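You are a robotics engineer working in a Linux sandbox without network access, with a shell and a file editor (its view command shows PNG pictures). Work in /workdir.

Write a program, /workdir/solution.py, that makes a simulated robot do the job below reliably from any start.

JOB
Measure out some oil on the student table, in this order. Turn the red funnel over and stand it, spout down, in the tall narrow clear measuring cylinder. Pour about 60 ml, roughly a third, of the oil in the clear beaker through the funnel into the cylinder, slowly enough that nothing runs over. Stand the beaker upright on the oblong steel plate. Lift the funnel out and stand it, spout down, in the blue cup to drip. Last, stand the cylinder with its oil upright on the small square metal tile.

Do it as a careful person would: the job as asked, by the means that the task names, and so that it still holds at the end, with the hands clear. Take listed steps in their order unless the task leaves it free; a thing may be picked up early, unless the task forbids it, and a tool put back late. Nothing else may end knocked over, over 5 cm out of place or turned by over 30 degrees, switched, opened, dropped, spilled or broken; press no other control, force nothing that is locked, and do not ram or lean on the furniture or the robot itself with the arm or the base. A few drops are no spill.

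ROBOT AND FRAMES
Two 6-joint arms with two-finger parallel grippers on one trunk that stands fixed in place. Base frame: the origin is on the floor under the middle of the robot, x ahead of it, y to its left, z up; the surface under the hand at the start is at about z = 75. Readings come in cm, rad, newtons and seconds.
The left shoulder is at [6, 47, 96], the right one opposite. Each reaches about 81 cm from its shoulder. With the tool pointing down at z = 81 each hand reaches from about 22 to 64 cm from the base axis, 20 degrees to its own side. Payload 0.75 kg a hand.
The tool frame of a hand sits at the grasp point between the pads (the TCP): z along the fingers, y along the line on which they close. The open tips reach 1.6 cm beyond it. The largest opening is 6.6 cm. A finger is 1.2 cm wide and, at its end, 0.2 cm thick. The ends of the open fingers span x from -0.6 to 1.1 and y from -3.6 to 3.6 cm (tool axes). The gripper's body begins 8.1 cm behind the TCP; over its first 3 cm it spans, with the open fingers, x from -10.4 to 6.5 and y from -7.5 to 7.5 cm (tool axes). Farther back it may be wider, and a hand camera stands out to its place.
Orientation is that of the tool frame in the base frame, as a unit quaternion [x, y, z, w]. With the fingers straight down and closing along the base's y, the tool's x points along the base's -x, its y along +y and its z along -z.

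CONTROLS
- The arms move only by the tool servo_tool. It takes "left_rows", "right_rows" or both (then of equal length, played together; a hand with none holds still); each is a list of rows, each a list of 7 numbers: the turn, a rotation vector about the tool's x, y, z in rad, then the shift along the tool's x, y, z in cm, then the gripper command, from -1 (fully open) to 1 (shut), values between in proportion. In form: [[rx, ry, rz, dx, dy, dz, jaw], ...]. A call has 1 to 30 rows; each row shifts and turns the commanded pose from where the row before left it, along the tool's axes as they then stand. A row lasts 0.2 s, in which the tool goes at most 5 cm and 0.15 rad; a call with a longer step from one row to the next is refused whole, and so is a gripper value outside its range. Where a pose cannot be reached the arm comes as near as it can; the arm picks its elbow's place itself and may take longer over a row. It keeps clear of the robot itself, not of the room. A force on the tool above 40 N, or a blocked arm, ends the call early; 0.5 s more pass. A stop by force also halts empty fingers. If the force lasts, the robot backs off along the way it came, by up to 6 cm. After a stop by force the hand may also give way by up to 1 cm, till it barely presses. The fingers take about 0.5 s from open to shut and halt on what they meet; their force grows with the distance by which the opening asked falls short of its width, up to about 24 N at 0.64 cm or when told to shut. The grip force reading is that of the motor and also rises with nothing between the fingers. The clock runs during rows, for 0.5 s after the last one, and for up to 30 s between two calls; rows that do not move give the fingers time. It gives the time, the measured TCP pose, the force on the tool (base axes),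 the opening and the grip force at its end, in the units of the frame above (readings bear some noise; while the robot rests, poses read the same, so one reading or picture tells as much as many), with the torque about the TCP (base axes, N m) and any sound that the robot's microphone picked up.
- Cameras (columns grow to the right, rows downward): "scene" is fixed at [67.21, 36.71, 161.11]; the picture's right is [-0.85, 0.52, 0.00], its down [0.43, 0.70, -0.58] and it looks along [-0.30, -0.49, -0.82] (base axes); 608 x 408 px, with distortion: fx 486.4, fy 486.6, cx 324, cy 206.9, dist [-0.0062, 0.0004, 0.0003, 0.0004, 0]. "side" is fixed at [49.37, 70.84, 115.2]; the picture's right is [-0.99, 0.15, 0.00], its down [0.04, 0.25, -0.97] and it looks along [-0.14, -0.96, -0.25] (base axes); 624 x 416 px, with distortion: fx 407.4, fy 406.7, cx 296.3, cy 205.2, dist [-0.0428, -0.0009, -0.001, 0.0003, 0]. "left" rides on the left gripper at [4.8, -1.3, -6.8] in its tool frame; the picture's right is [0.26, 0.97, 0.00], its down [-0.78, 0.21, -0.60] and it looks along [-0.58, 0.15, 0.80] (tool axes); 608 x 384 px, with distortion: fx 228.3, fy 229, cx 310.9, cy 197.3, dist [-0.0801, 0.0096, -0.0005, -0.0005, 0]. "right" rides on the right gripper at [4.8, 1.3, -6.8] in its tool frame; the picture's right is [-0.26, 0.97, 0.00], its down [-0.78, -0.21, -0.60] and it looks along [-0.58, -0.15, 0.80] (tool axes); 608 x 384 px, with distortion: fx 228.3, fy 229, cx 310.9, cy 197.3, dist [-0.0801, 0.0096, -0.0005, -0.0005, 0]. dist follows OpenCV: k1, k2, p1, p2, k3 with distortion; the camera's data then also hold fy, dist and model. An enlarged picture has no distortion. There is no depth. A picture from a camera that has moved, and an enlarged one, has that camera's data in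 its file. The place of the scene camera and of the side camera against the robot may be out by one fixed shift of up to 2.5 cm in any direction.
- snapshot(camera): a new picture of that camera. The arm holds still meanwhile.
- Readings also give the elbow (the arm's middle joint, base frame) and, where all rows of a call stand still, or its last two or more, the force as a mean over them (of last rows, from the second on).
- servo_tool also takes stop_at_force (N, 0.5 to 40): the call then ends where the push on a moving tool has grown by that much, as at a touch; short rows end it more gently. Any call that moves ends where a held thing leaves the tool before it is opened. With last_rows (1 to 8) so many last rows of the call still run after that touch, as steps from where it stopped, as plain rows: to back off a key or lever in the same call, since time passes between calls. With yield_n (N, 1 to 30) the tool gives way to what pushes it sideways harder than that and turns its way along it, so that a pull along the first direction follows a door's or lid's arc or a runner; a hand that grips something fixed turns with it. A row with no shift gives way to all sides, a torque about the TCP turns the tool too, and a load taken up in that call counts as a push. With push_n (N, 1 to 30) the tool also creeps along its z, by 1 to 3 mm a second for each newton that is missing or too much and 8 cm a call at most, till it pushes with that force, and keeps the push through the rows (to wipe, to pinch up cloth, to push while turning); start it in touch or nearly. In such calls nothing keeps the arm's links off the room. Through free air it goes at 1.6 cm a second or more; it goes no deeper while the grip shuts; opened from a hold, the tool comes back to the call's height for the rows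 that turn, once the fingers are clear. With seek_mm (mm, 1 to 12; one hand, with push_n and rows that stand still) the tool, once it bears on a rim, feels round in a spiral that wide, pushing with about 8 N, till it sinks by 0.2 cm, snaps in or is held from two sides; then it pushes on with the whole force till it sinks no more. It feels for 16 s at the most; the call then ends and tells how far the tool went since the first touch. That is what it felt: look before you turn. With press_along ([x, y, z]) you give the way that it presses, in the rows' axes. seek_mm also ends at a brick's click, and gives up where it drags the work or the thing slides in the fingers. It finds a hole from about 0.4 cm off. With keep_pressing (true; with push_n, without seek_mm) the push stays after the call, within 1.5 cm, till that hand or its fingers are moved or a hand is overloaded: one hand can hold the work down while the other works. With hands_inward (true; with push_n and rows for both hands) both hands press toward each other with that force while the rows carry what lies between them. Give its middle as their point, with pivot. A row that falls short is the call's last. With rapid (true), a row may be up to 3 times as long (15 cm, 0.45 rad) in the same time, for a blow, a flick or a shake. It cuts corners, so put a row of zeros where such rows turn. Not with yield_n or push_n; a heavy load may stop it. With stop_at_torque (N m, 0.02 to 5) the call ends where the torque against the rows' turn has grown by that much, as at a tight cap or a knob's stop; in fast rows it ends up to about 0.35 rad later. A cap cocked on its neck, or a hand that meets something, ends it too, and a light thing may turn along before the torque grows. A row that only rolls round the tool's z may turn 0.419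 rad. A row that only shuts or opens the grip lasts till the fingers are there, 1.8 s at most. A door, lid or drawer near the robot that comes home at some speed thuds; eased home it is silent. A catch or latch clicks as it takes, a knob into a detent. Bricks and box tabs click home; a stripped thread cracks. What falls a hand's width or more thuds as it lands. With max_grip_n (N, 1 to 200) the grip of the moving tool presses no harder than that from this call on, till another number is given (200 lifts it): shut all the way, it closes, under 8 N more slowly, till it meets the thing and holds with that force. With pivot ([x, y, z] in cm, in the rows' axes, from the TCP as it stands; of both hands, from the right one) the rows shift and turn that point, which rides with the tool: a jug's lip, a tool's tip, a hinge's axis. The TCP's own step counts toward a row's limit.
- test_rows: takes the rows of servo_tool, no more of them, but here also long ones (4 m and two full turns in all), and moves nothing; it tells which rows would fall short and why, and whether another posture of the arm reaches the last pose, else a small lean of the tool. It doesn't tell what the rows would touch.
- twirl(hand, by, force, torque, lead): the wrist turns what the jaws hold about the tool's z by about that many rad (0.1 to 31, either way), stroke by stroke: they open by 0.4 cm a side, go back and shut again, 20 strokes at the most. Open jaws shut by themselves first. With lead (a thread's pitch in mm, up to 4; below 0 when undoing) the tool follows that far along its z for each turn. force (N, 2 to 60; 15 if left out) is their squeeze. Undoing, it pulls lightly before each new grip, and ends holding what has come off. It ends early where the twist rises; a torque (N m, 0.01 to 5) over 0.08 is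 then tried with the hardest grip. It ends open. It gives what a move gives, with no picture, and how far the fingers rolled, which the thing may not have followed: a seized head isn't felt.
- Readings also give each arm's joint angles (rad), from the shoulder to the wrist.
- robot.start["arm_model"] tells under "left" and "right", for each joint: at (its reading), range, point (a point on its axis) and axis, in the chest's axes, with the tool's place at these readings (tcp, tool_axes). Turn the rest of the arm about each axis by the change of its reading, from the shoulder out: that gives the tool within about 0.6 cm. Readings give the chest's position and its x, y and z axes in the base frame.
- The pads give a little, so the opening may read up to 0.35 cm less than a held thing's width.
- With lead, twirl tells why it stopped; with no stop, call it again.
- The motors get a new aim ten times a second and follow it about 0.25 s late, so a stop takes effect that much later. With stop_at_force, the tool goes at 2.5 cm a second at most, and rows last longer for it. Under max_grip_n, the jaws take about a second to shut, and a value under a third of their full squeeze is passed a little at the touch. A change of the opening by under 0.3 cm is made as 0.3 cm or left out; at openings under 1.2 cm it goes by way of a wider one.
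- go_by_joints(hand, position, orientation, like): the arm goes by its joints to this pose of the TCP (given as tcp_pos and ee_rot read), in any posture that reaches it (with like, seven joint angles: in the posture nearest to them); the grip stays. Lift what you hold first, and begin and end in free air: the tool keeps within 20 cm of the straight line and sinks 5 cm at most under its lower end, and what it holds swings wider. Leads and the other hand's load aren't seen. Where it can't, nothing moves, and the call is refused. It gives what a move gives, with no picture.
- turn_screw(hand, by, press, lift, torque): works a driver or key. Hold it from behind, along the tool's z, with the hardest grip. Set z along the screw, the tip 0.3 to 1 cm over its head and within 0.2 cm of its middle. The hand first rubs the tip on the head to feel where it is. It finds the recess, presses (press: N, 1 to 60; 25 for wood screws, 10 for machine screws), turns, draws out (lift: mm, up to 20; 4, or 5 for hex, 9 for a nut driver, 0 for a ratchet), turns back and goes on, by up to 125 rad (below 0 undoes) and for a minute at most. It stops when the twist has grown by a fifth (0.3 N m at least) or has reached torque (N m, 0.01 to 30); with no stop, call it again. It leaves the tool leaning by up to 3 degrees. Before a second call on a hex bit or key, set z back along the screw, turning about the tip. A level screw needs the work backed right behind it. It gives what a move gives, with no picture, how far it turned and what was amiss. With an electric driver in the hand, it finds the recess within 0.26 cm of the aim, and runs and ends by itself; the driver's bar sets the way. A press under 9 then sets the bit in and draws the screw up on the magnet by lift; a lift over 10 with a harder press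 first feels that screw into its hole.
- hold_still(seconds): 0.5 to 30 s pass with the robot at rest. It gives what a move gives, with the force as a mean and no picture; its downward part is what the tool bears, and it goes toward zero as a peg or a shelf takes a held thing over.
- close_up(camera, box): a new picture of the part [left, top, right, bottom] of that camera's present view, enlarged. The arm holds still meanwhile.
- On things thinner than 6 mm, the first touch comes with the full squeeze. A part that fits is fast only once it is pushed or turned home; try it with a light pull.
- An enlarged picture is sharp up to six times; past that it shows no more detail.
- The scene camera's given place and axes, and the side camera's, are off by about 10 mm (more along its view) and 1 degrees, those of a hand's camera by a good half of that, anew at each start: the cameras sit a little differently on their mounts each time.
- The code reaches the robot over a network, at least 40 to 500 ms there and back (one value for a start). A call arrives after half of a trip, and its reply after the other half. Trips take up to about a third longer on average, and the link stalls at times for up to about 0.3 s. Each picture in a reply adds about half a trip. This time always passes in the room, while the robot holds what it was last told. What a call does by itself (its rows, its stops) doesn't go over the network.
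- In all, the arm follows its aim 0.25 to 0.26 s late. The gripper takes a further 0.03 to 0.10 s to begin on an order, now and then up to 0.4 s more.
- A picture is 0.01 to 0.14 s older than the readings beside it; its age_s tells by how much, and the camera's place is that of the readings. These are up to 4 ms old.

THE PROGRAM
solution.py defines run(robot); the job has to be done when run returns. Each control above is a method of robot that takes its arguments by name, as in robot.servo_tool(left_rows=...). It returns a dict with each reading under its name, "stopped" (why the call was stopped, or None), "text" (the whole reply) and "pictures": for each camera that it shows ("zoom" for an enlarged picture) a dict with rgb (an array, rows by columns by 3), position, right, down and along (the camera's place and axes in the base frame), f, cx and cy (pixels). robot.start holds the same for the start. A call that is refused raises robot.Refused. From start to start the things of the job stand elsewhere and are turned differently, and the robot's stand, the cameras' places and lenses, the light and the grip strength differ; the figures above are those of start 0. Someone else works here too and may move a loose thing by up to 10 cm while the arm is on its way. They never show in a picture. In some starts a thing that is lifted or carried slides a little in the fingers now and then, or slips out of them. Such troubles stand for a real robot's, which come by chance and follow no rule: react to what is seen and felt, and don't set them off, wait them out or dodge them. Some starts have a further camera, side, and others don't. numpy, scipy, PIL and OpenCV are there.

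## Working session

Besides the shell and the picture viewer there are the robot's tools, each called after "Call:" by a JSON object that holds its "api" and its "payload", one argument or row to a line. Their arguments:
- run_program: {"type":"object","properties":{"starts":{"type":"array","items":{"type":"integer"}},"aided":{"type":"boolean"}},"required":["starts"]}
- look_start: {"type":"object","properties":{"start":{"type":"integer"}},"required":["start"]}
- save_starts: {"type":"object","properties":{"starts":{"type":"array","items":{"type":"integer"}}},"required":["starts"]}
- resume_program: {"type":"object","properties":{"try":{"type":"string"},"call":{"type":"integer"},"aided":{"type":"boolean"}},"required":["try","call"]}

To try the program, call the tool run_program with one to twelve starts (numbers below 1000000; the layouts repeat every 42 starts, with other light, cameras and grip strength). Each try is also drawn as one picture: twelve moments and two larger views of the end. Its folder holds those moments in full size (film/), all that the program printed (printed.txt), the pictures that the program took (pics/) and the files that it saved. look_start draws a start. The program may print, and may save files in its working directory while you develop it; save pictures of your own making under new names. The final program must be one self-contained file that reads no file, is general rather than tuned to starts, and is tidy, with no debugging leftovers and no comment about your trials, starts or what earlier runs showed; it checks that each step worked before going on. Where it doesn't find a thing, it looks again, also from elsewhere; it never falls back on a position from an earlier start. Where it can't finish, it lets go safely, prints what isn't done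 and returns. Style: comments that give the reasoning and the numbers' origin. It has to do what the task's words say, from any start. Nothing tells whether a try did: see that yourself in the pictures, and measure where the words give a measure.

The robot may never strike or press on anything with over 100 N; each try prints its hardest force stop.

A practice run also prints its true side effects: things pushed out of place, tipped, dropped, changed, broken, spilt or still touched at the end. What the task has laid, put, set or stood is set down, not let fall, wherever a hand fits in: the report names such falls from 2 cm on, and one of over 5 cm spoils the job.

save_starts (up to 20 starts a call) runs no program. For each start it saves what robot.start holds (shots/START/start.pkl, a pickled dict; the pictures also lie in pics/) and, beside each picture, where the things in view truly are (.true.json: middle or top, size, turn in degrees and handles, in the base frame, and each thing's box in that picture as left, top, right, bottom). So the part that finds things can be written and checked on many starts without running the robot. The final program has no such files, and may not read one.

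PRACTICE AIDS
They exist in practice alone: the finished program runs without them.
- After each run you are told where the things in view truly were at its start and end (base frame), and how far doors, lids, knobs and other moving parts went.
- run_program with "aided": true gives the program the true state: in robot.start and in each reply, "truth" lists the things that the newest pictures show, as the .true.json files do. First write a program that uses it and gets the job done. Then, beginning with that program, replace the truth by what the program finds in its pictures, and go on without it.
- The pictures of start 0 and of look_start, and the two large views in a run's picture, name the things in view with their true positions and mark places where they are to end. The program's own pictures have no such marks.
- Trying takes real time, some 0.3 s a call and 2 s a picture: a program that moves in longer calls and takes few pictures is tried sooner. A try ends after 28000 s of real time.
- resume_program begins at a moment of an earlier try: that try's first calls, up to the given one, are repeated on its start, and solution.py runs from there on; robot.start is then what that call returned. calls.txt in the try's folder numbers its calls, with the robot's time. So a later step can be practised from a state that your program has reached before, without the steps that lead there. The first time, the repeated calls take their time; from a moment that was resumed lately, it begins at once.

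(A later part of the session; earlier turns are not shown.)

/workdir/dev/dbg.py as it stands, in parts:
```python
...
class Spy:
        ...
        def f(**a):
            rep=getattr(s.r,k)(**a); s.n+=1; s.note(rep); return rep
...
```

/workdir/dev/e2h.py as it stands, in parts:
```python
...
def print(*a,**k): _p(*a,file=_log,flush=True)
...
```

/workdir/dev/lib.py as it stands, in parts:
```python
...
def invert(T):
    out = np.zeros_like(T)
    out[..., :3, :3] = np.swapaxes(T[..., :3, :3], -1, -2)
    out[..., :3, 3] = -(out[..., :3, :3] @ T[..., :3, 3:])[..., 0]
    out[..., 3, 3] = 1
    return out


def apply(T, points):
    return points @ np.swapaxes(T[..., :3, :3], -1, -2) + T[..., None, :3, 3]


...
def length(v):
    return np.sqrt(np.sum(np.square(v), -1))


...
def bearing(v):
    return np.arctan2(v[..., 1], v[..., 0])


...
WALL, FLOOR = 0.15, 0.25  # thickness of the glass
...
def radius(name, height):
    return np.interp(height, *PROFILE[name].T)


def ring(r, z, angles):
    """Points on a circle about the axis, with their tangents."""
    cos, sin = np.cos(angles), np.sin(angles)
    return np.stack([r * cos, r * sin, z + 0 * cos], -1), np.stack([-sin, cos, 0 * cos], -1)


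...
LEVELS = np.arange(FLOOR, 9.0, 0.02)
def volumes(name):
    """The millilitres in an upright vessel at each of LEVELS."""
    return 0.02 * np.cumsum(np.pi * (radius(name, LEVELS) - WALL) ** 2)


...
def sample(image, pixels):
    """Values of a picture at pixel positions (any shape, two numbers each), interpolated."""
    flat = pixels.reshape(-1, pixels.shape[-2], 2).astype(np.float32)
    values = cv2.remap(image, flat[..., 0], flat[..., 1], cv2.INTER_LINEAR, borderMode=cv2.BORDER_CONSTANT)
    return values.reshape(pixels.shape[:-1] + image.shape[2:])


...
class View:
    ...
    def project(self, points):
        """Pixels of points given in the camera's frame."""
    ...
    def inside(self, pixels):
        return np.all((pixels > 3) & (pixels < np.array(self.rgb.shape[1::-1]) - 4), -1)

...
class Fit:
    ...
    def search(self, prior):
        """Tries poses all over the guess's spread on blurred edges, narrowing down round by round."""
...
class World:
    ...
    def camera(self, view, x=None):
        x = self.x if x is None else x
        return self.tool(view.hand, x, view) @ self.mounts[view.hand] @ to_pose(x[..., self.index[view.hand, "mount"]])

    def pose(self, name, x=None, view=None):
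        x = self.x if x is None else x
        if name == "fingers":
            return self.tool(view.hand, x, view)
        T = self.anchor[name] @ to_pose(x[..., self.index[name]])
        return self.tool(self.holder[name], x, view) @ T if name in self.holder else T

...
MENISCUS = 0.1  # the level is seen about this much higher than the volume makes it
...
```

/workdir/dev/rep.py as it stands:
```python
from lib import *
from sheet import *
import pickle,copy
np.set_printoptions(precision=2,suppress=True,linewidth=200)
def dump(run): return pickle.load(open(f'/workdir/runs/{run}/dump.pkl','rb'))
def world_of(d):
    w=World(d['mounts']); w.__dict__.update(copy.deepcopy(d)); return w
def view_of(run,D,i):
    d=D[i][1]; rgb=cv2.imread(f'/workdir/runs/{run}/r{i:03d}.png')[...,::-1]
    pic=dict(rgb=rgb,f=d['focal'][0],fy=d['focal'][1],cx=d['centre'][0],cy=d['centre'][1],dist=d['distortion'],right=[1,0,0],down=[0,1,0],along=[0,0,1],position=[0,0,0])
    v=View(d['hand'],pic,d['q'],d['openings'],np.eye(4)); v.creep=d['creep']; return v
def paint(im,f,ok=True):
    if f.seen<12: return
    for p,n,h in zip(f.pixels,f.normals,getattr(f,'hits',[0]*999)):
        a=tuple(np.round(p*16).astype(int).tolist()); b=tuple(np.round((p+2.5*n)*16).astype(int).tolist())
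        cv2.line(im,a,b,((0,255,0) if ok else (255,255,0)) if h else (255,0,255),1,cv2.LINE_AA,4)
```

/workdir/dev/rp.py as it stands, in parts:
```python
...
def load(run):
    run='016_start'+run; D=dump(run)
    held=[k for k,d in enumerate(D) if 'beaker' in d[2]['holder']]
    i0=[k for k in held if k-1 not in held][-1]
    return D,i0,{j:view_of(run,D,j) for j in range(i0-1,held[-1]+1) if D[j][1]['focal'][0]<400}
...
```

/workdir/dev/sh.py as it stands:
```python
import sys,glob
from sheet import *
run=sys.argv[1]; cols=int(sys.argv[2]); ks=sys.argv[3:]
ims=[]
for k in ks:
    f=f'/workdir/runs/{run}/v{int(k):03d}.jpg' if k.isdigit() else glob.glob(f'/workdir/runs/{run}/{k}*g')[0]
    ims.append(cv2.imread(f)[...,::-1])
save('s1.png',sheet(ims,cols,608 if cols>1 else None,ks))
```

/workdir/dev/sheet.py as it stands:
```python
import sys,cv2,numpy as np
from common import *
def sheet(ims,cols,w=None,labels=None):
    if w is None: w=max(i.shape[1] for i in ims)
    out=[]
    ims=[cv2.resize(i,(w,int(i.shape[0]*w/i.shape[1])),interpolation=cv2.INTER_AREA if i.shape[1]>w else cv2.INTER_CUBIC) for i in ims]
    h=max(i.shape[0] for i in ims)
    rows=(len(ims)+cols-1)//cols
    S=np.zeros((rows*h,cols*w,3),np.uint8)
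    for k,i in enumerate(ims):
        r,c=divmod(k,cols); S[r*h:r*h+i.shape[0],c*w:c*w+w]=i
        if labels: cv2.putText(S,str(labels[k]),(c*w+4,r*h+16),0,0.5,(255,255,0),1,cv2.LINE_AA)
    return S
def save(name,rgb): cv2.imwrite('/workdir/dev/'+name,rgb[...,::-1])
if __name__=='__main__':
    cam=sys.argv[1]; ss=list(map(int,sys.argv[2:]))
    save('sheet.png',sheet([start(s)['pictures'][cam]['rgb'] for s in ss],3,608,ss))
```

View /workdir/dev/s1.png

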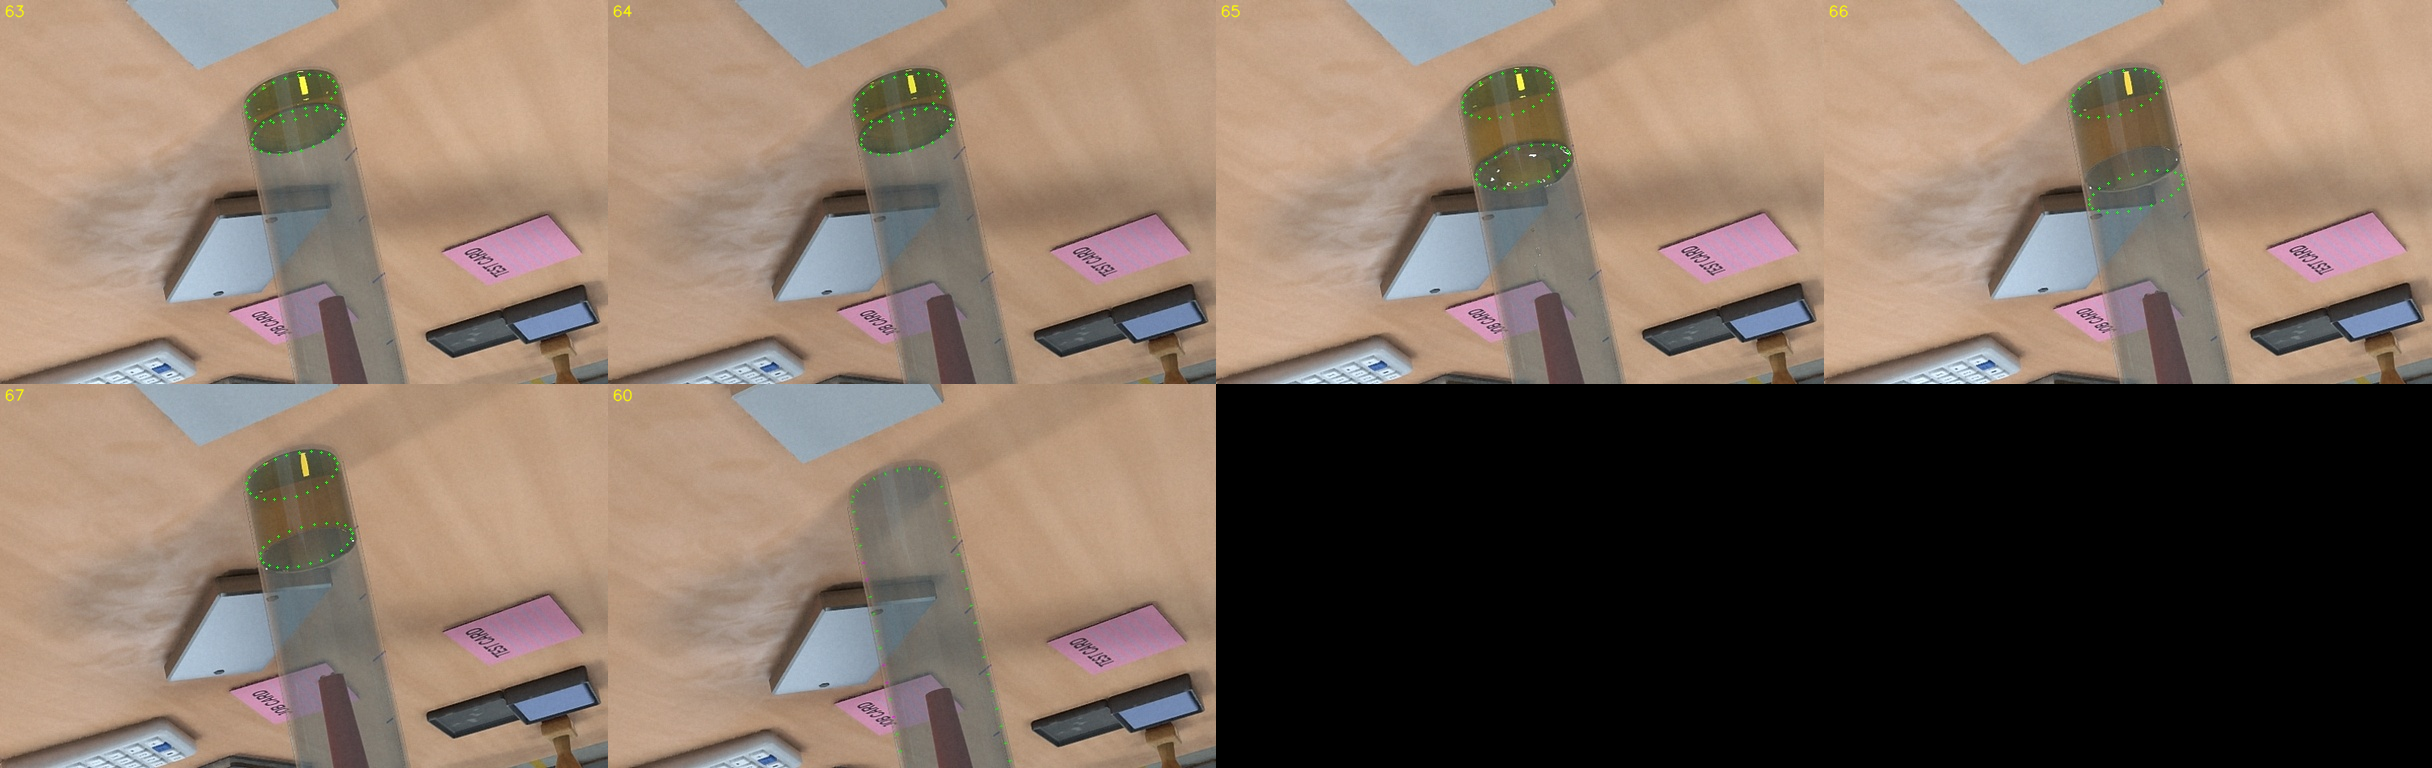

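```bash
cd /workdir/dev; cat > lv.py <<'EOF'
from rep import *
import re,sys,glob
def level2(world, before, view, known, K=11):
    eye = (invert(world.pose("cylinder")) @ world.camera(view))[:3, 3]
    heights, angles = np.arange(FLOOR, 14.0, 0.05)[:, None], bearing(eye) + np.linspace(-1.1, 1.1, 31)
    front = ring(radius("cylinder", heights) - WALL, heights, angles)[0]
    rays = front - eye
    back = heights - 2 * rays[..., 2] * np.sum(front[..., :2] * rays[..., :2], -1) / np.sum(rays[..., :2] ** 2, -1)
    seen, colours = (back > known) | (known <= FLOOR), []
    for picture in (before, view):
        pixels = picture.project(apply(invert(world.camera(picture)) @ world.pose("cylinder"), front))
        logs = np.log(cv2.GaussianBlur(picture.rgb + 20, (0, 0), 2))
        logs -= np.median(logs[::4, ::4], (0, 1))
        colours.append([sample(im, pixels) for im in (cv2.erode(logs,np.ones((K,K))),logs,cv2.dilate(logs,np.ones((K,K))))])
        seen &= picture.inside(pixels)
    (lo,_,hi),(_,now,_)=colours
    change = np.minimum(length(now-np.clip(now,lo,hi)), 0.3) - 0.06
    def score(level):
        parts = seen & (heights < level), seen & (heights >= level) & (back < level)
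        return sum(max(change[part].sum(), 0) ** 2 / (part.sum() + 30) for part in parts)
    level = max(LEVELS[LEVELS >= known], key=score, default=known)
    return (level if score(level) > 2 else known), score(level)
ml=lambda r: np.interp(r-MENISCUS,LEVELS,volumes('cylinder'))
if __name__=='__main__':
  for run in sorted(glob.glob('/workdir/runs/02[34]_*')):
    run=run.split('/')[-1]; D=dump(run); L=[l for l in open(f'/workdir/runs/{run}/log.txt') if ' level ' in l]
    o=[[],[],[]]
    for l in L:
        k=int(re.search(r' v(\d+) ',l)[1]); b=k
        while D[b-1][1]['focal'][0]>260: b-=1
        w=world_of(D[k][2]); before=view_of(run,D,b); v=view_of(run,D,k)
        o[0].append('%5.1f'%float(l.split()[-1]))
        for j,K in ((1,7),(2,15)):
            r,s=level2(w,before,v,FLOOR,K); o[j].append('%5.1f'%ml(r))
    print(run,'f %.0f'%v.focal[0] if L else '')
    for x in o: print('   ',*x)
EOF
python lv.py; sed -n 82,106p ../runs/024_start408/log.txt | cut -c1-170
```

```text
023_start252 f 768
      0.3   8.4  11.7  11.4  46.4  46.4  55.2  54.2  63.4  57.4
      0.3   9.0  12.0  11.7  46.4  45.5  55.2  53.3  63.4  58.6
      0.3   8.4  11.7  11.4  45.5  44.6  54.2  51.1  61.5  86.6
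023_start268 f 779
      0.3   0.3   0.3  27.9  29.4  59.3  58.3
      0.3   0.3   0.3  27.9  30.0  59.3  58.6
      0.3   0.3   0.3  27.9  29.7  59.3  58.6
023_start303 f 803
      0.3   0.3  30.6  31.6  55.5  60.5  58.0
      0.3   0.3  31.0  31.9  55.5  60.8  58.3
      0.3   0.3  30.6  31.6  55.5  60.8  58.3
023_start306 f 806
      0.3   7.5  12.3   9.6  43.0  48.0  45.8  58.9  58.0
      0.3   8.1  12.6   9.6  42.7  47.4  45.5  58.6  58.0
      0.3   7.5  12.0   9.6  41.8  46.7  45.2  58.6  57.7
023_start317 f 775
      0.3   0.3  25.4  23.6  56.1  59.9  58.0
      0.3   0.3  25.4  23.6  56.4  60.2  58.0
      0.3   0.3  25.4  23.6  56.4  60.2  58.0
023_start333 f 778
      0.3   7.2   9.0  44.6  43.0  64.0  63.0
      0.3   7.2   9.6  45.5  43.6  64.0  63.0
      0.3   7.2   9.0  44.6  43.0  64.0  63.0
023_start340 f 813
      0.3   0.3  31.6  34.7  32.2  58.6  57.4
      0.3   0.3  31.6  34.7  32.5  58.6  57.4
      0.3   0.3  31.6  34.7  32.2  57.4  56.4
023_start347 f 830
      0.3   3.0  38.7  36.2  62.4  60.8
      0.3   3.6  38.0  36.2  62.4  60.5
      0.3   3.0  37.7  35.3  61.5  59.6
023_start359 f 771
      0.3   0.3  23.9  25.1  54.9  52.0  60.8  58.9
      0.3   0.3  24.2  25.7  54.9  52.4  60.8  59.3
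      0.3   0.3  23.9  25.1  54.9  52.0  60.5  58.9
023_start371 f 790
      0.3   3.6   6.3  42.1  39.6  60.8  63.4
      0.3   3.9   6.3  42.1  39.6  61.2  63.7
      0.3   3.6   5.4  42.1  39.6  60.8  63.7
024_start400 f 740
      0.3   0.3  24.5  22.4  56.4  60.5  58.9
      0.3   0.3  24.8  23.3  56.7  60.8  58.9
      0.3   0.3  24.5  22.4  56.4  60.5  58.9
024_start401 f 1132
      0.3   0.3  22.7  23.9  53.3  72.9  51.1
      0.3   0.3  23.0  23.9  53.3  72.9  49.9
      0.3   0.3  22.7  23.9  52.4  72.2  71.3
024_start402 f 782
      0.3   0.3  18.7  26.4  28.2  53.9  54.6  61.5  60.5
      0.3   0.3  19.0  27.0  28.8  54.2  54.6  61.5  60.5
      0.3   0.3  19.0  27.0  28.8  53.9  54.2  61.5  60.2
024_start403 f 885
      0.3   0.3  26.7  30.6  31.6  52.7  51.1  63.4  61.8
      0.3   0.3  26.7  30.6  31.9  52.7  51.7  63.4  62.4
      0.3   0.3  26.7  30.6  31.9  52.7  51.1  63.4  61.8
024_start404 f 796
      0.3   0.3  27.3  34.0  31.9  57.7  56.1
      0.3   0.3  27.3  34.7  32.2  58.0  56.7
      0.3   0.3  27.3  34.0  32.2  58.0  56.4
024_start405 
   
   
   
024_start406 f 916
      0.3   0.3  13.9  15.1  44.3  42.7  60.2  59.6
      0.3   0.3  13.9  15.1  44.6  43.0  60.2  58.3
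      0.3   0.3  13.9  14.8  44.3  42.4  58.3  57.4
024_start407 f 772
      0.3   0.3  27.3  25.1  54.9  60.8  59.3
      0.3   0.3  27.6  25.7  54.9  60.8  59.6
      0.3   0.3  27.3  25.1  54.6  60.8  59.3
024_start408 f 1010
      0.3   0.3   0.3  35.6  41.5  38.7  58.0  57.1
      0.3   0.3   0.3  35.6  41.5  39.0  58.3  57.7
      0.3   0.3   0.3  35.6  41.5  39.0  58.3  57.4
024_start409 f 773
      0.3   5.1  10.2   6.9  40.2  44.3  42.4  60.8  62.1
      0.3   5.4  10.2   7.5  40.5  44.3  42.4  60.8  96.0
      0.3   4.8   9.9   6.9  39.9  44.3  42.4  60.8  62.1
[104 t214] dose left
   [113 t243] v43 tilt 0.2/23 holds 243 fill 5.79 level 0.25 ml 0.3
   err  fun [ 0.43 -0.47  0.22] cyl [ 0.66 -0.4  -0.01] bea [0.07 2.14 0.07] tilt 0/23 z98.8 pla [ 0.76 -0.35 -0.  ] cup [ 0.82 -0.35 -0.01] til [ 0.44 -0.22  0.05]
[113] TROUBLE the left arm cannot go straight there ['next_step', 'pour', 'dose', 'tip', 'along']
[113 t243] recover
   v44 l  cup!* 13/13 cup!* 12/13 bea* 37/45
   v45 r  cup* 52/52 fun* 69/70 pla* 47/52 til* 14/14 cyl* 37/55 bea!* 14/45 bea!* 20/45 bea!* 26/50 bea!* 23/54
   err  bea [0.15 0.2  0.88] tilt 17/23 z98.9
[116 t245] pour
  [117] go r [ 0.56 -0.38  2.06  0.38  0.97 -0.56] tcp [ 32. -24. 106.] miss 0.12
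   v46 r  cup* 52/52 fun* 71/72 pla* 24/28 til* 40/40 cyl* 48/53 bea* 34/54
   err  bea [0.27 0.04 0.34] tilt 18/23 z99.0
  [119] go l [ 0.61  0.64  0.94  0.68  1.27 -1.37] tcp [ 48.   4. 103.] miss 0.90
   v47 l  fun!* 13/13 bea* 35/45
   v48 r  cup* 52/52 fun* 71/72 pla* 23/28 til* 40/40 cyl* 45/53 bea* 43/60
   err  bea [ 0.18 -0.59  0.43] tilt 5/7 z99.2
[121 t253] dose left
   [130 t275] v51 tilt 36.9/39 holds 173 fill 5.78 level 0.25 ml 0.3
   [133 t286] v52 tilt 47.5/50 holds 144 fill 5.78 level 0.27 ml 0.3
   [136 t296] v53 tilt 55.3/58 holds 114 fill 5.78 level 2.67 ml 35.6
   [138 t301] v54 tilt 55.3/58 holds 114 fill 5.78 level 3.05 ml 41.5
   [140 t306] v55 tilt 55.3/58 holds 114 fill 5.78 level 2.87 ml 38.7
   [143 t314] v56 tilt 59.4/62 holds 95 fill 5.78 level 4.11 ml 58.0
   [148 t331] v57 tilt 0.3/3 holds 242 fill 5.78 level 4.05 ml 57.1
   gauge 3.54
```

```bash
cd /workdir/runs; sed -n 30,70p 024_start405/log.txt | cut -c1-200; grep -n -B12 -A8 "TROUBLE the cup" 024_start409/log.txt | cut -c1-200
```

```text
  [48] shut left 0.26 miss 0.58
   v19 l  til* 25/25 cyl* 31/32 fun* 55/60
   v20 r  til* 40/40 cyl* 12/17 bea* 56/63 fun* 33/36
   err  fun [ 0.81 -0.54  0.2 ] tilt 9/170 z103.8
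   INJECT fallen [58. 26. 75.] 13.030787693831817
  [55] go r [ 0.57 -0.48  2.    0.13  1.02 -0.23] tcp [ 33. -28. 111.] miss 0.16
  [56] go l [ 0.58  0.27  1.59 -0.45  0.89 -0.74] tcp [52. 26. 98.] miss 0.39
  [59] go l [ 0.63  0.24  1.8  -0.55  0.77 -0.57] tcp [49. 25. 94.] miss 0.42
   err  fun [-8.77  6.56 11.53] tilt 0/113 z66.9 cyl [ 0.8  -0.26  0.02] bea [ 1.05 -0.25 -0.01] pla [ 1.27 -0.58 -0.01] cup [ 1.13 -0.43  0.02] til [ 0.92 -0.04  0.05]
[60] TROUBLE the funnel has slipped out ['next_step', 'set_up', 'funnel_into', 'pass_funnel', 'check_hold']
[60 t140] recover
[65 t151] look_around
   locate funnel [66.12 13.15 80.47]
   err  fun [ 1.22 -0.38 -0.05] cyl [ 0.85 -0.34  0.03] bea [ 1.04 -0.33 -0.01] pla [ 1.38 -0.36 -0.01] cup [ 1.06 -0.51  0.03] til [ 0.95 -0.12  0.05]
[67 t151] pick funnel
   err  fun [ 1.22 -0.38 -0.05] cyl [ 0.85 -0.34  0.03] bea [ 1.04 -0.33 -0.01] pla [ 1.38 -0.36 -0.01] cup [ 1.06 -0.51  0.03] til [ 0.95 -0.12  0.05]
[67] TROUBLE no hand can get at the funnel ['next_step', 'set_up', 'funnel_into', 'pick', 'pick']
[67 t151] recover
[69 t159] pick funnel
   err  fun [ 1.22 -0.38 -0.05] cyl [ 0.85 -0.34  0.03] bea [ 1.04 -0.33 -0.01] pla [ 1.38 -0.36 -0.01] cup [ 1.06 -0.51  0.03] til [ 0.95 -0.12  0.05]
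[69] TROUBLE no hand can get at the funnel ['next_step', 'set_up', 'funnel_into', 'pick', 'pick']
[69 t159] recover
[71 t162] pick funnel
   err  fun [ 1.22 -0.38 -0.05] cyl [ 0.85 -0.34  0.03] bea [ 1.04 -0.33 -0.01] pla [ 1.38 -0.36 -0.01] cup [ 1.06 -0.51  0.03] til [ 0.95 -0.12  0.05]
[71] TROUBLE no hand can get at the funnel ['next_step', 'set_up', 'funnel_into', 'pick', 'pick']
[71 t162] recover
[73 t166] pick funnel
   err  fun [ 1.22 -0.38 -0.05] cyl [ 0.85 -0.34  0.03] bea [ 1.04 -0.33 -0.01] pla [ 1.38 -0.36 -0.01] cup [ 1.06 -0.51  0.03] til [ 0.95 -0.12  0.05]
[73] TROUBLE no hand can get at the funnel ['next_step', 'set_up', 'funnel_into', 'pick', 'pick']
[73 t166] recover
[75 t169] pick funnel
   err  fun [ 1.22 -0.38 -0.05] cyl [ 0.85 -0.34  0.03] bea [ 1.04 -0.33 -0.01] pla [ 1.38 -0.36 -0.01] cup [ 1.06 -0.51  0.03] til [ 0.95 -0.12  0.05]
[75] TROUBLE no hand can get at the funnel ['next_step', 'set_up', 'funnel_into', 'pick', 'pick']
[75 t169] recover
[77 t172] pick funnel
   err  fun [ 1.22 -0.38 -0.05] cyl [ 0.85 -0.34  0.03] bea [ 1.04 -0.33 -0.01] pla [ 1.38 -0.36 -0.01] cup [ 1.06 -0.51  0.03] til [ 0.95 -0.12  0.05]
[77] TROUBLE no hand can get at the funnel ['next_step', 'set_up', 'funnel_into', 'pick', 'pick']
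[77 t172] recover
[79 t176] pick funnel
   err  fun [ 1.22 -0.38 -0.05] cyl [ 0.85 -0.34  0.03] bea [ 1.04 -0.33 -0.01] pla [ 1.38 -0.36 -0.01] cup [ 1.06 -0.51  0.03] til [ 0.95 -0.12  0.05]
[79] TROUBLE no hand can get at the funnel ['next_step', 'set_up', 'funnel_into', 'pick', 'pick']
185-  [260] go r [ 0.69  0.37  1.11  0.35  1.3  -0.58] tcp [ 44.  -8. 106.] miss 0.34
186-  [262] go l [ 0.59  0.47  1.97  0.28 -0.36  0.12] tcp [54. 18. 88.] miss 0.66
187-   v93 r  fun* 19/24 pla* 30/37 til* 15/15 cyl* 51/76 bea* 58/59
188-  [264] go l [ 0.79  0.5   2.22 -0.14 -0.84  0.04] tcp [42. 10. 86.] miss 0.52
189-   v94 l  cup* 48/52 fun* 33/36 pla* 27/27 cyl* 37/54 bea* 50/62
190-   v95 l  cup* 44/52 fun* 34/36 pla* 23/24 cyl* 35/54 bea* 47/62
191-   v96 l  cup* 46/52 fun* 32/36 pla* 17/19 cyl* 35/52 bea* 32/44
192-  [277] shut left 4.74 miss 0.26
193-   v97 l  cup!* 15/40 cup!* 15/41 fun* 35/37 pla!* 13/13 pla!* 13/13 bea* 21/23 cyl* 35/45
194-   v98 r  fun* 20/25 pla* 32/35 til* 12/12 bea* 61/61 cyl* 47/65
195-   err  cyl [ 0.89 -0.28 -0.14] tilt 0/1 z79.2
196-   err  fun [ 0.71 -0.87 -0.03] cyl [ 0.89 -0.28 -0.14] tilt 0/1 z79.2 bea [ 0.96 -0.69 -0.02] pla [ 1.   -0.63 -0.01] cup [ 0.58 -0.74 -0.01] til [ 0.74 -0.47  0.06]
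197:[280] TROUBLE the cup is not seen in its place ['next_step', 'move', 'pick', 'pick', 'check_hold', 'confirm']
198-[280 t719] recover
199-[281 t723] look_around
200-   locate cup LOST
201-  [284] go r [ 0.84  0.38  1.46 -0.41  1.13  1.34] tcp [ 45. -15.  96.] miss 0.34
202-  [286] go r [-0.04 -0.13  1.96  0.74  0.91 -1.08] tcp [ 46. -39. 104.] miss 0.22
203-  [288] go r [ 0.96 -0.09  1.4  -0.35  1.53  0.98] tcp [ 34. -20. 117.] miss 0.37
204-  [291] go r [-0.17  0.54  0.98  0.58  1.58 -1.41] tcp [ 59. -46. 102.] miss 0.46
205-   locate cup [ 64.77 -19.2   74.99]
```

```bash
cd /workdir/dev; cat > lv2.py <<'EOF'
from rep import *
import re,sys,glob
def unwrap(world, before, view):
    eye = (invert(world.pose("cylinder")) @ world.camera(view))[:3, 3]
    heights, angles = np.arange(FLOOR, 14.0, 0.05)[:, None], bearing(eye) + np.linspace(-1.1, 1.1, 31)
    front = ring(radius("cylinder", heights) - WALL, heights, angles)[0]
    rays = front - eye
    back = heights - 2 * rays[..., 2] * np.sum(front[..., :2] * rays[..., :2], -1) / np.sum(rays[..., :2] ** 2, -1)
    seen, colours,raw = np.ones(back.shape,bool), [],[]
    for picture in (before, view):
        pixels = picture.project(apply(invert(world.camera(picture)) @ world.pose("cylinder"), front))
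        logs = np.log(cv2.GaussianBlur(picture.rgb + 20, (0, 0), 2))
        colours.append(sample(logs, pixels) - np.median(logs[::4, ::4], (0, 1))); raw.append(sample(picture.rgb,pixels))
        seen &= picture.inside(pixels)
    return heights,back,seen,colours,raw
out=[]
for run in sorted(glob.glob('/workdir/runs/0[2][34]_*'))+sorted(glob.glob('/workdir/runs/016_*')):
    run=run.split('/')[-1]; D=dump(run); L=[l for l in open(f'/workdir/runs/{run}/log.txt') if ' level ' in l]
    for l in L:
        k=int(re.search(r' v(\d+) ',l)[1]); b=k
        while D[b-1][1]['focal'][0]>260: b-=1
        try:
            w=world_of(D[k][2]); before=view_of(run,D,b); v=view_of(run,D,k)
            out.append((run,k,float(l.split()[-1]),*unwrap(w,before,v)))
        except Exception as e: print(run,k,e); break
pickle.dump(out,open('lv.pkl','wb')); print(len(out))
ims=[]
last={}
for o in out: last[o[0]]=o
sel=list(last.values())+[o for o in out if o[0]=='024_start401' and o[1]==66]
for run,k,m,h,back,seen,col,raw in sel:
    a=np.hstack([raw[0],raw[1],128+200*(col[1]-col[0])])[:170][::-1].clip(0,255).astype(np.uint8)
    a=cv2.resize(a,None,fx=2,fy=2); cv2.putText(a,run[-3:]+' %.0f'%m,(2,14),0,0.5,(255,255,255),1); ims.append(np.pad(a,((2,2),(3,3),(0,0))))
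while len(ims)%10: ims.append(ims[0]*0)
cv2.imwrite('s1.png',np.vstack([np.hstack(ims[i:i+10]) for i in range(0,len(ims),10)])[...,::-1])
EOF
python lv2.py
```

```text
209
```

View /workdir/dev/s1.png

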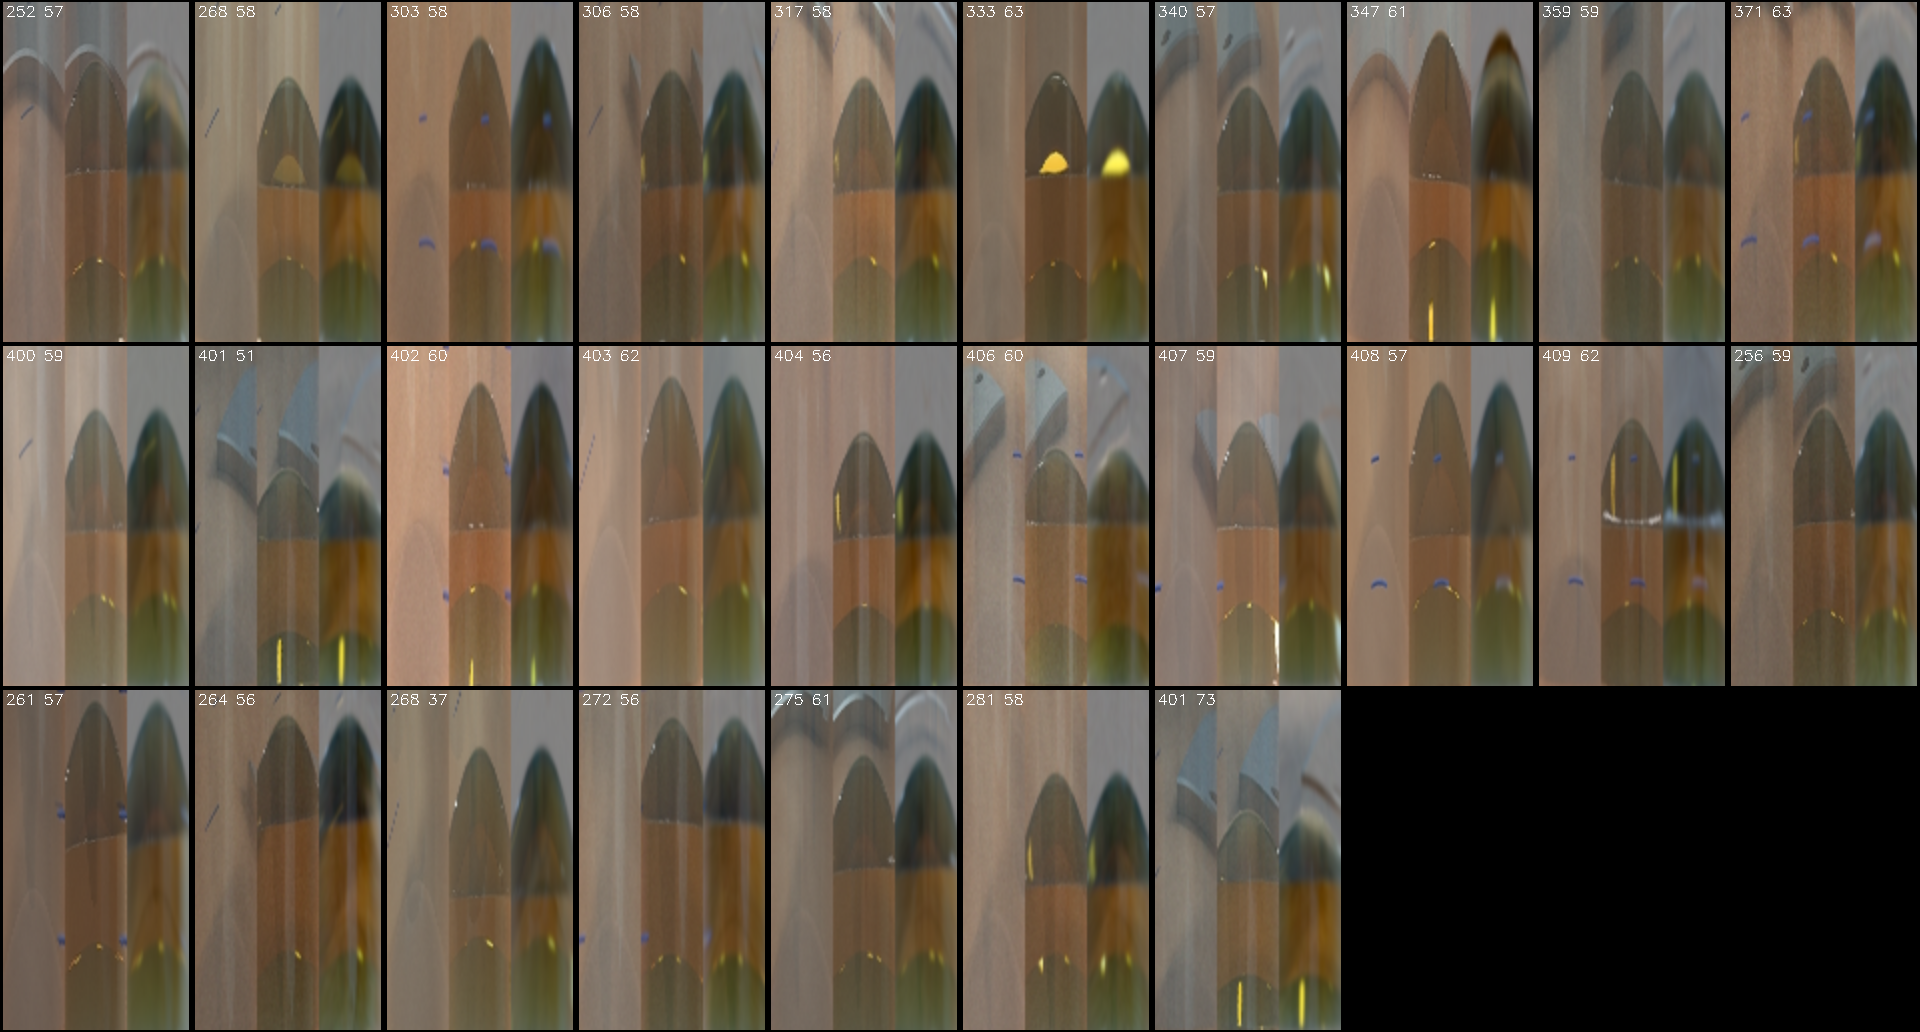

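```bash
cd /workdir/dev; cat > lv3.py <<'EOF'
from rep import *
out=pickle.load(open('lv.pkl','rb'))
ml=lambda r: np.interp(r-MENISCUS,LEVELS,volumes('cylinder'))
def lev(heights,back,seen,colours,known=FLOOR):
    change=np.clip(colours[1]-colours[0],-0.7,0.3)
    def score(level):
        parts=[seen&a&b for a in (heights<level,(heights>=level)&(back<level)) for b in (back<FLOOR,back>=FLOOR)]
        return sum(np.sum(change[p].sum(0)**2)/(p.sum()+30)-0.02*p.sum() for p in parts)
    s=np.array([score(l) for l in LEVELS]); k=s.argmax()
    far=np.abs(LEVELS-LEVELS[k])>0.7
    return LEVELS[k],s[k],s[far].max()
run=None
for o in out:
    if o[0]!=run: run=o[0]; print('\n'+run[:3],run[-3:],end=' ')
    l,s,s2=lev(*o[3:7]); print('%.0f>%.0f(%.0f,%.0f%%)'%(o[2],ml(l),s,100*(s-s2)/max(s,1)),end=' ')
EOF
python lv3.py
```

```text
023 252 0>0(-31,781%) 8>9(221,11%) 12>12(187,16%) 11>11(190,15%) 46>46(711,8%) 46>46(594,10%) 55>53(756,4%) 54>54(639,6%) 63>59(774,2%) 57>57(667,3%) 
023 268 0>0(-31,765%) 0>0(-31,752%) 0>0(-15,228%) 28>28(713,12%) 29>29(506,11%) 59>58(1149,9%) 58>58(1133,10%) 
023 303 0>0(-41,780%) 0>0(-32,716%) 31>30(799,9%) 32>31(798,9%) 56>54(1185,9%) 60>59(1190,9%) 58>57(1105,11%) 
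023 306 0>0(-32,791%) 8>8(259,10%) 12>12(368,11%) 10>10(198,14%) 43>42(858,10%) 48>48(833,10%) 46>45(723,12%) 59>58(947,9%) 58>58(910,11%) 
023 317 0>0(-32,791%) 0>0(-32,794%) 25>25(644,11%) 24>23(473,12%) 56>55(1207,10%) 60>58(1157,9%) 58>57(1072,11%) 
023 333 0>0(-30,787%) 7>7(134,60%) 9>8(112,63%) 45>45(697,7%) 43>44(511,8%) 64>63(1078,6%) 63>63(924,7%) 
023 340 0>0(-30,794%) 0>0(-30,797%) 32>31(626,11%) 35>34(618,10%) 32>32(506,12%) 59>58(928,8%) 57>57(848,10%) 
023 347 0>0(-40,780%) 3>4(233,7%) 39>38(1065,9%) 36>35(902,11%) 62>61(1265,7%) 61>60(1192,7%) 
023 359 0>0(-33,790%) 0>0(-32,787%) 24>23(549,10%) 25>25(565,10%) 55>53(851,7%) 52>51(714,9%) 61>59(913,6%) 59>58(790,8%) 
023 371 0>0(-33,787%) 4>5(169,9%) 6>6(136,17%) 42>41(811,10%) 40>39(691,12%) 61>60(1153,10%) 63>63(1097,11%) 
024 400 0>0(-33,788%) 0>0(-33,780%) 24>24(542,11%) 22>22(398,13%) 56>56(1010,10%) 60>60(944,8%) 59>58(886,10%) 
024 401 0>0(-19,818%) 0>0(-19,817%) 23>22(417,9%) 24>24(427,9%) 53>50(825,2%) 73>52(706,2%) 51>52(725,4%) 
024 402 0>0(-40,772%) 0>0(-40,756%) 19>18(715,8%) 26>25(831,8%) 28>28(864,9%) 54>53(1292,7%) 55>53(1222,9%) 62>60(1388,8%) 60>59(1141,9%) 
024 403 0>0(-40,778%) 0>0(-39,772%) 27>26(739,8%) 31>30(796,8%) 32>31(817,8%) 53>52(1058,7%) 51>51(955,8%) 63>62(1166,7%) 62>61(779,8%) 
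024 404 0>0(-30,781%) 0>0(-30,792%) 27>26(712,11%) 34>33(819,9%) 32>32(683,11%) 58>57(1131,7%) 56>55(1062,10%) 
024 406 0>0(-22,810%) 0>0(-22,809%) 14>14(384,11%) 15>14(440,10%) 44>42(800,5%) 43>42(665,6%) 60>57(970,4%) 60>58(824,4%) 
024 407 0>0(-31,790%) 0>0(-31,783%) 27>27(632,9%) 25>25(429,13%) 55>54(941,5%) 61>60(956,5%) 59>59(776,6%) 
024 408 0>0(-34,786%) 0>0(-40,795%) 0>0(74,11%) 36>35(789,10%) 42>41(773,9%) 39>39(641,11%) 58>58(932,8%) 57>56(844,10%) 
024 409 0>0(-31,785%) 5>5(179,10%) 10>10(350,12%) 7>7(235,11%) 40>40(847,9%) 44>44(856,10%) 42>42(787,11%) 61>59(950,8%) 62>61(1037,3%) 
016 256 0>0(-32,795%) 0>0(-32,802%) 17>15(473,11%) 23>21(526,12%) 22>20(393,14%) 49>51(919,9%) 47>49(808,11%) 58>61(1007,8%) 59>61(960,10%) 
016 261 0>0(-38,806%) 0>0(-38,798%) 8>12(456,8%) 11>17(513,8%) 9>15(348,10%) 31>41(769,8%) 29>38(663,9%) 57>71(1004,6%) 58>72(1012,6%) 57>72(948,7%) 
016 264 0>0(-31,782%) 17>0(4,183%) 0>0(67,14%) 21>35(705,11%) 19>33(578,13%) 46>65(1163,9%) 47>67(980,11%) 58>80(1210,9%) 56>79(1183,10%) 
016 268 0>0(-40,784%) 0>0(-39,783%) 0>0(-40,789%) 13>20(596,10%) 13>21(466,12%) 37>49(1052,9%) 37>50(896,10%) 37>50(904,10%) 
016 272 0>0(-31,791%) 0>0(-31,786%) 18>30(742,9%) 22>35(777,8%) 21>35(784,7%) 43>61(1124,6%) 41>59(985,8%) 58>80(1296,6%) 56>78(1087,7%) 
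016 275 0>0(-32,792%) 0>0(-32,790%) 21>18(491,12%) 21>17(348,14%) 49>49(753,8%) 49>48(815,11%) 61>62(1025,8%) 61>61(984,9%) 
016 281 0>0(-31,802%) 0>0(-31,791%) 10>5(270,8%) 13>8(237,13%) 13>8(227,13%) 37>33(766,10%) 41>37(838,9%) 39>35(710,11%) 58>55(1055,9%) 58>55(992,11%) 
```

```bash
cd /workdir/dev; cat > lv4.py <<'EOF'
from rep import *
out=[o for o in pickle.load(open('lv.pkl','rb')) if o[0][:3]!='016']
ml=lambda r: np.interp(r-MENISCUS,LEVELS,volumes('cylinder'))
LV=LEVELS[::2]
def lev(heights,back,seen,colours,wl,wh,c,known=FLOOR):
    d=colours[1]-colours[0]
    change=np.stack([wl*np.clip(d.mean(-1),-0.4,0.1),wh*np.clip(d[...,0]-d[...,2],-0.1,0.6),wh*np.clip(d[...,0]-d[...,1],-0.2,0.3)],-1)
    def score(level):
        parts=[seen&a&b for a in (heights<level,(heights>=level)&(back<level)) for b in (back<FLOOR,back>=FLOOR)]
        return sum(np.sum(change[p].sum(0)**2)/(p.sum()+30)-c*p.sum() for p in parts)
    s=np.array([score(l) for l in LV]); k=s.argmax()
    far=np.abs(LV-LV[k])>0.7
    return LV[k],s[k],s[far].max()
for wl,wh,c in [(1,1,0.01),(1,1,0.02),(0.5,1,0.01),(0.7,1,0.02),(1,1,0.04),(1.5,1,0.04)]:
    R=np.array([(o[2],)+lev(*o[3:7],wl,wh,c) for o in out]); oil=R[:,0]>2; m=(R[:,2]-R[:,3])/R[:,2]; d=ml(R[:,1])-R[:,0]
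    print(wl,wh,c,'margin',np.sort(m[oil])[:5]*100,np.median(m[oil]*100).round(1),'diff',np.sort(d[oil])[[0,1,2,-2,-1]],d[oil].mean().round(1),'empty',ml(R[~oil,1]).max().round(1),np.sort(R[~oil,2])[-3:],'least',R[oil,2].min().round())
EOF
python lv4.py
```

```text
1 1 0.01 margin [2.24 2.58 3.25 3.94 4.15] 7.7 diff [-18.97  -5.03  -4.99   2.2    2.81] -1.6 empty 0.3 [-9.73  9.   73.44] least 46.0
1 1 0.02 margin [0.71 3.25 3.56 3.74 4.21] 8.5 diff [-18.97  -5.03  -4.99   2.2    2.81] -1.9 empty 0.3 [-19.48  -6.85  53.  ] least 27.0
0.5 1 0.01 margin [0.04 0.12 0.8  0.81 0.94] 6.0 diff [-32.66 -24.11 -22.82   2.2    4.7 ] -5.4 empty 0.3 [-9.74  9.   55.4 ] least 5.0
0.7 1 0.02 margin [-817.94    0.12    0.54    1.95    2.32] 7.2 diff [-22.45 -18.97  -9.02   2.2    2.81] -3.2 empty 0.3 [-19.48  -6.85  40.81] least -1.0
1 1 0.04 margin [-73.85   2.09   2.65   3.51   3.76] 8.8 diff [-21.84 -19.6   -6.    -0.59   1.57] -2.8 empty 0.3 [-38.96 -38.55  12.36] least -11.0
1.5 1 0.04 margin [3.97 4.61 5.47 5.7  5.81] 10.2 diff [-19.6   -3.82  -3.76   0.03   1.57] -1.5 empty 0.3 [-38.96 -38.55  42.24] least 43.0
```

```bash
cd /workdir/dev; cat > lv5.py <<'EOF'
from rep import *
out=[o for o in pickle.load(open('lv.pkl','rb')) if o[0][:3]!='016']
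ml=lambda r: np.interp(r-MENISCUS,LEVELS,volumes('cylinder'))
LV=LEVELS[::2]
def lev(heights,back,seen,colours,lo,hi,c,split,known=FLOOR):
    change=np.clip(colours[1]-colours[0],lo,hi)
    def score(level):
        side,top=heights<level,(heights>=level)&(back<level)
        parts=[seen&a&b for a in (side,top) for b in (back<FLOOR,back>=FLOOR)] if split else [seen&side,seen&top]
        return sum(np.sum(change[p].sum(0)**2)/(p.sum()+30)-c*p.sum() for p in parts)
    s=np.array([score(l) for l in LV]); k=s.argmax()
    far=np.abs(LV-LV[k])>0.7
    return LV[k],s[k],s[far].max()
for a in [(-0.7,0.3,0.02,1),(-0.7,0.0,0.02,1),(-0.5,0.0,0.02,1),(-0.5,0.0,0.04,1),(-0.7,0.0,0.05,1),(-0.7,0.0,0.05,0),(-0.5,0.0,0.04,0),(-0.4,0.0,0.04,1)]:
    R=np.array([(o[2],)+lev(*o[3:7],*a) for o in out]); oil=R[:,0]>2; m=(R[:,2]-R[:,3])/R[:,2]; d=ml(R[:,1])-R[:,0]
    print(a,'margin',np.sort(m[oil])[:5]*100,np.median(m[oil]*100).round(1),'diff',np.sort(d[oil])[[0,1,2,-2,-1]],d[oil].mean().round(1),'empty',ml(R[~oil,1]).max().round(1),np.sort(R[~oil,2])[-3:],'least',R[oil,2].min().round())
EOF
python lv5.py
```

```text
(-0.7, 0.3, 0.02, 1) margin [2.05 2.09 2.39 3.   3.15] 9.3 diff [-22.1   -3.82  -3.75   0.62   0.92] -0.9 empty 0.3 [-19.45 -15.05  73.53] least 112.0
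(-0.7, 0.0, 0.02, 1) margin [1.65 1.72 2.39 2.73 3.15] 9.2 diff [-20.85  -3.82  -2.51   0.92   0.95] -0.9 empty 0.3 [-19.47 -19.34  75.45] least 27.0
(-0.5, 0.0, 0.02, 1) margin [1.07 1.49 2.44 2.73 3.09] 9.2 diff [-22.1   -3.82  -3.75   0.92   0.95] -0.9 empty 0.3 [-19.47 -19.34  75.45] least 26.0
(-0.5, 0.0, 0.04, 1) margin [-344.41    2.66    3.64    4.01    4.4 ] 11.1 diff [-22.1   -6.34  -3.75   0.04   0.32] -1.1 empty 0.3 [-39.03 -38.95  34.81] least -10.0
(-0.7, 0.0, 0.05, 1) margin [-141.17    3.35    3.9     4.77    5.27] 11.4 diff [-22.1   -6.34  -4.1    0.04   0.32] -1.3 empty 0.3 [-48.79 -48.69  14.49] least -28.0
(-0.7, 0.0, 0.05, 0) margin [-127.35    3.42    3.91    4.4     5.  ] 11.7 diff [-22.1   -6.34  -4.1   -0.04   0.32] -1.4 empty 0.3 [-48.79 -48.69  14.49] least -29.0
(-0.5, 0.0, 0.04, 0) margin [-303.15    2.74    3.6     3.68    3.93] 11.4 diff [-22.1   -6.34  -3.75   0.04   0.32] -1.2 empty 0.3 [-39.03 -38.95  34.81] least -11.0
(-0.4, 0.0, 0.04, 1) margin [-192.92    3.41    4.07    4.14    4.22] 12.0 diff [-22.1   -6.34  -3.75   0.04   0.32] -1.1 empty 0.3 [-39.03 -38.95  34.81] least -17.0
```

```bash
cd /workdir/runs; sed -n 60,84p 024_start408/log.txt | cut -c1-200; cd ../dev; python sh.py 024_start408 3 36 37 38 39 40 44
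```

```text
[79 t169] pour
[79 t169] pick beaker
  [80] go r [ 1.06  0.09  1.6   0.17  1.05 -0.24] tcp [ 26.  -5. 104.] miss 0.17
  [82] go l [ 0.37  0.37  1.63  0.59  1.37 -0.96] tcp [41. 22. 94.] miss 0.19
   v31 r  cup* 44/44 fun* 33/39 pla* 28/28 til* 31/31 cyl* 29/52 bea* 64/64
  [84] go l [ 0.24  0.55  2.04  0.89  1.1  -2.54] tcp [35. 26. 80.] miss 0.14
   v32 l  fun!* 18/18 til* 16/16 bea* 40/64
   v33 l  til* 13/13 bea* 45/60
   gauge 5.79
   v35 l  bea* 48/55
  [95] shut left 6.23 miss 0.18
   v36 l  cyl* 20/20 bea* 35/47
   v37 r  cup* 44/44 fun* 32/38 pla* 28/28 til* 31/31 cyl* 30/51 bea* 48/54
   err  bea [0.6  0.01 0.12] tilt 1/0 z79.3
  [99] go r [ 0.98 -0.2   2.27 -0.36  0.39  0.57] tcp [ 30. -16.  97.] miss 0.16
  [100] go l [ 0.42  0.35  1.75  0.89  1.09 -1.87] tcp [42. 16. 94.] miss 0.13
   v38 r  cup* 52/52 fun* 69/70 pla* 47/52 til* 14/14 cyl* 34/55 bea* 22/33
   err  bea [ 0.47 -0.11  0.28] tilt 1/2 z90.7
  [102] go l [ 0.62  0.47  1.26  0.76  0.99 -1.27] tcp [ 47.   5. 102.] miss 0.14
   v39 l  cup!* 0/11 fun!* 13/13 bea* 32/47
   v40 r  cup* 52/52 fun* 70/70 pla* 46/52 til* 14/14 cyl* 37/55 bea* 35/50
   err  bea [ 0.21  2.06 -0.62] tilt 22/2 z99.1
[104 t214] dose left
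   [113 t243] v43 tilt 0.2/23 holds 243 fill 5.79 level 0.25 ml 0.3
   err  fun [ 0.43 -0.47  0.22] cyl [ 0.66 -0.4  -0.01] bea [0.07 2.14 0.07] tilt 0/23 z98.8 pla [ 0.76 -0.35 -0.  ] cup [ 0.82 -0.35 -0.01] til [ 0.44 -0.22  0.05]
```

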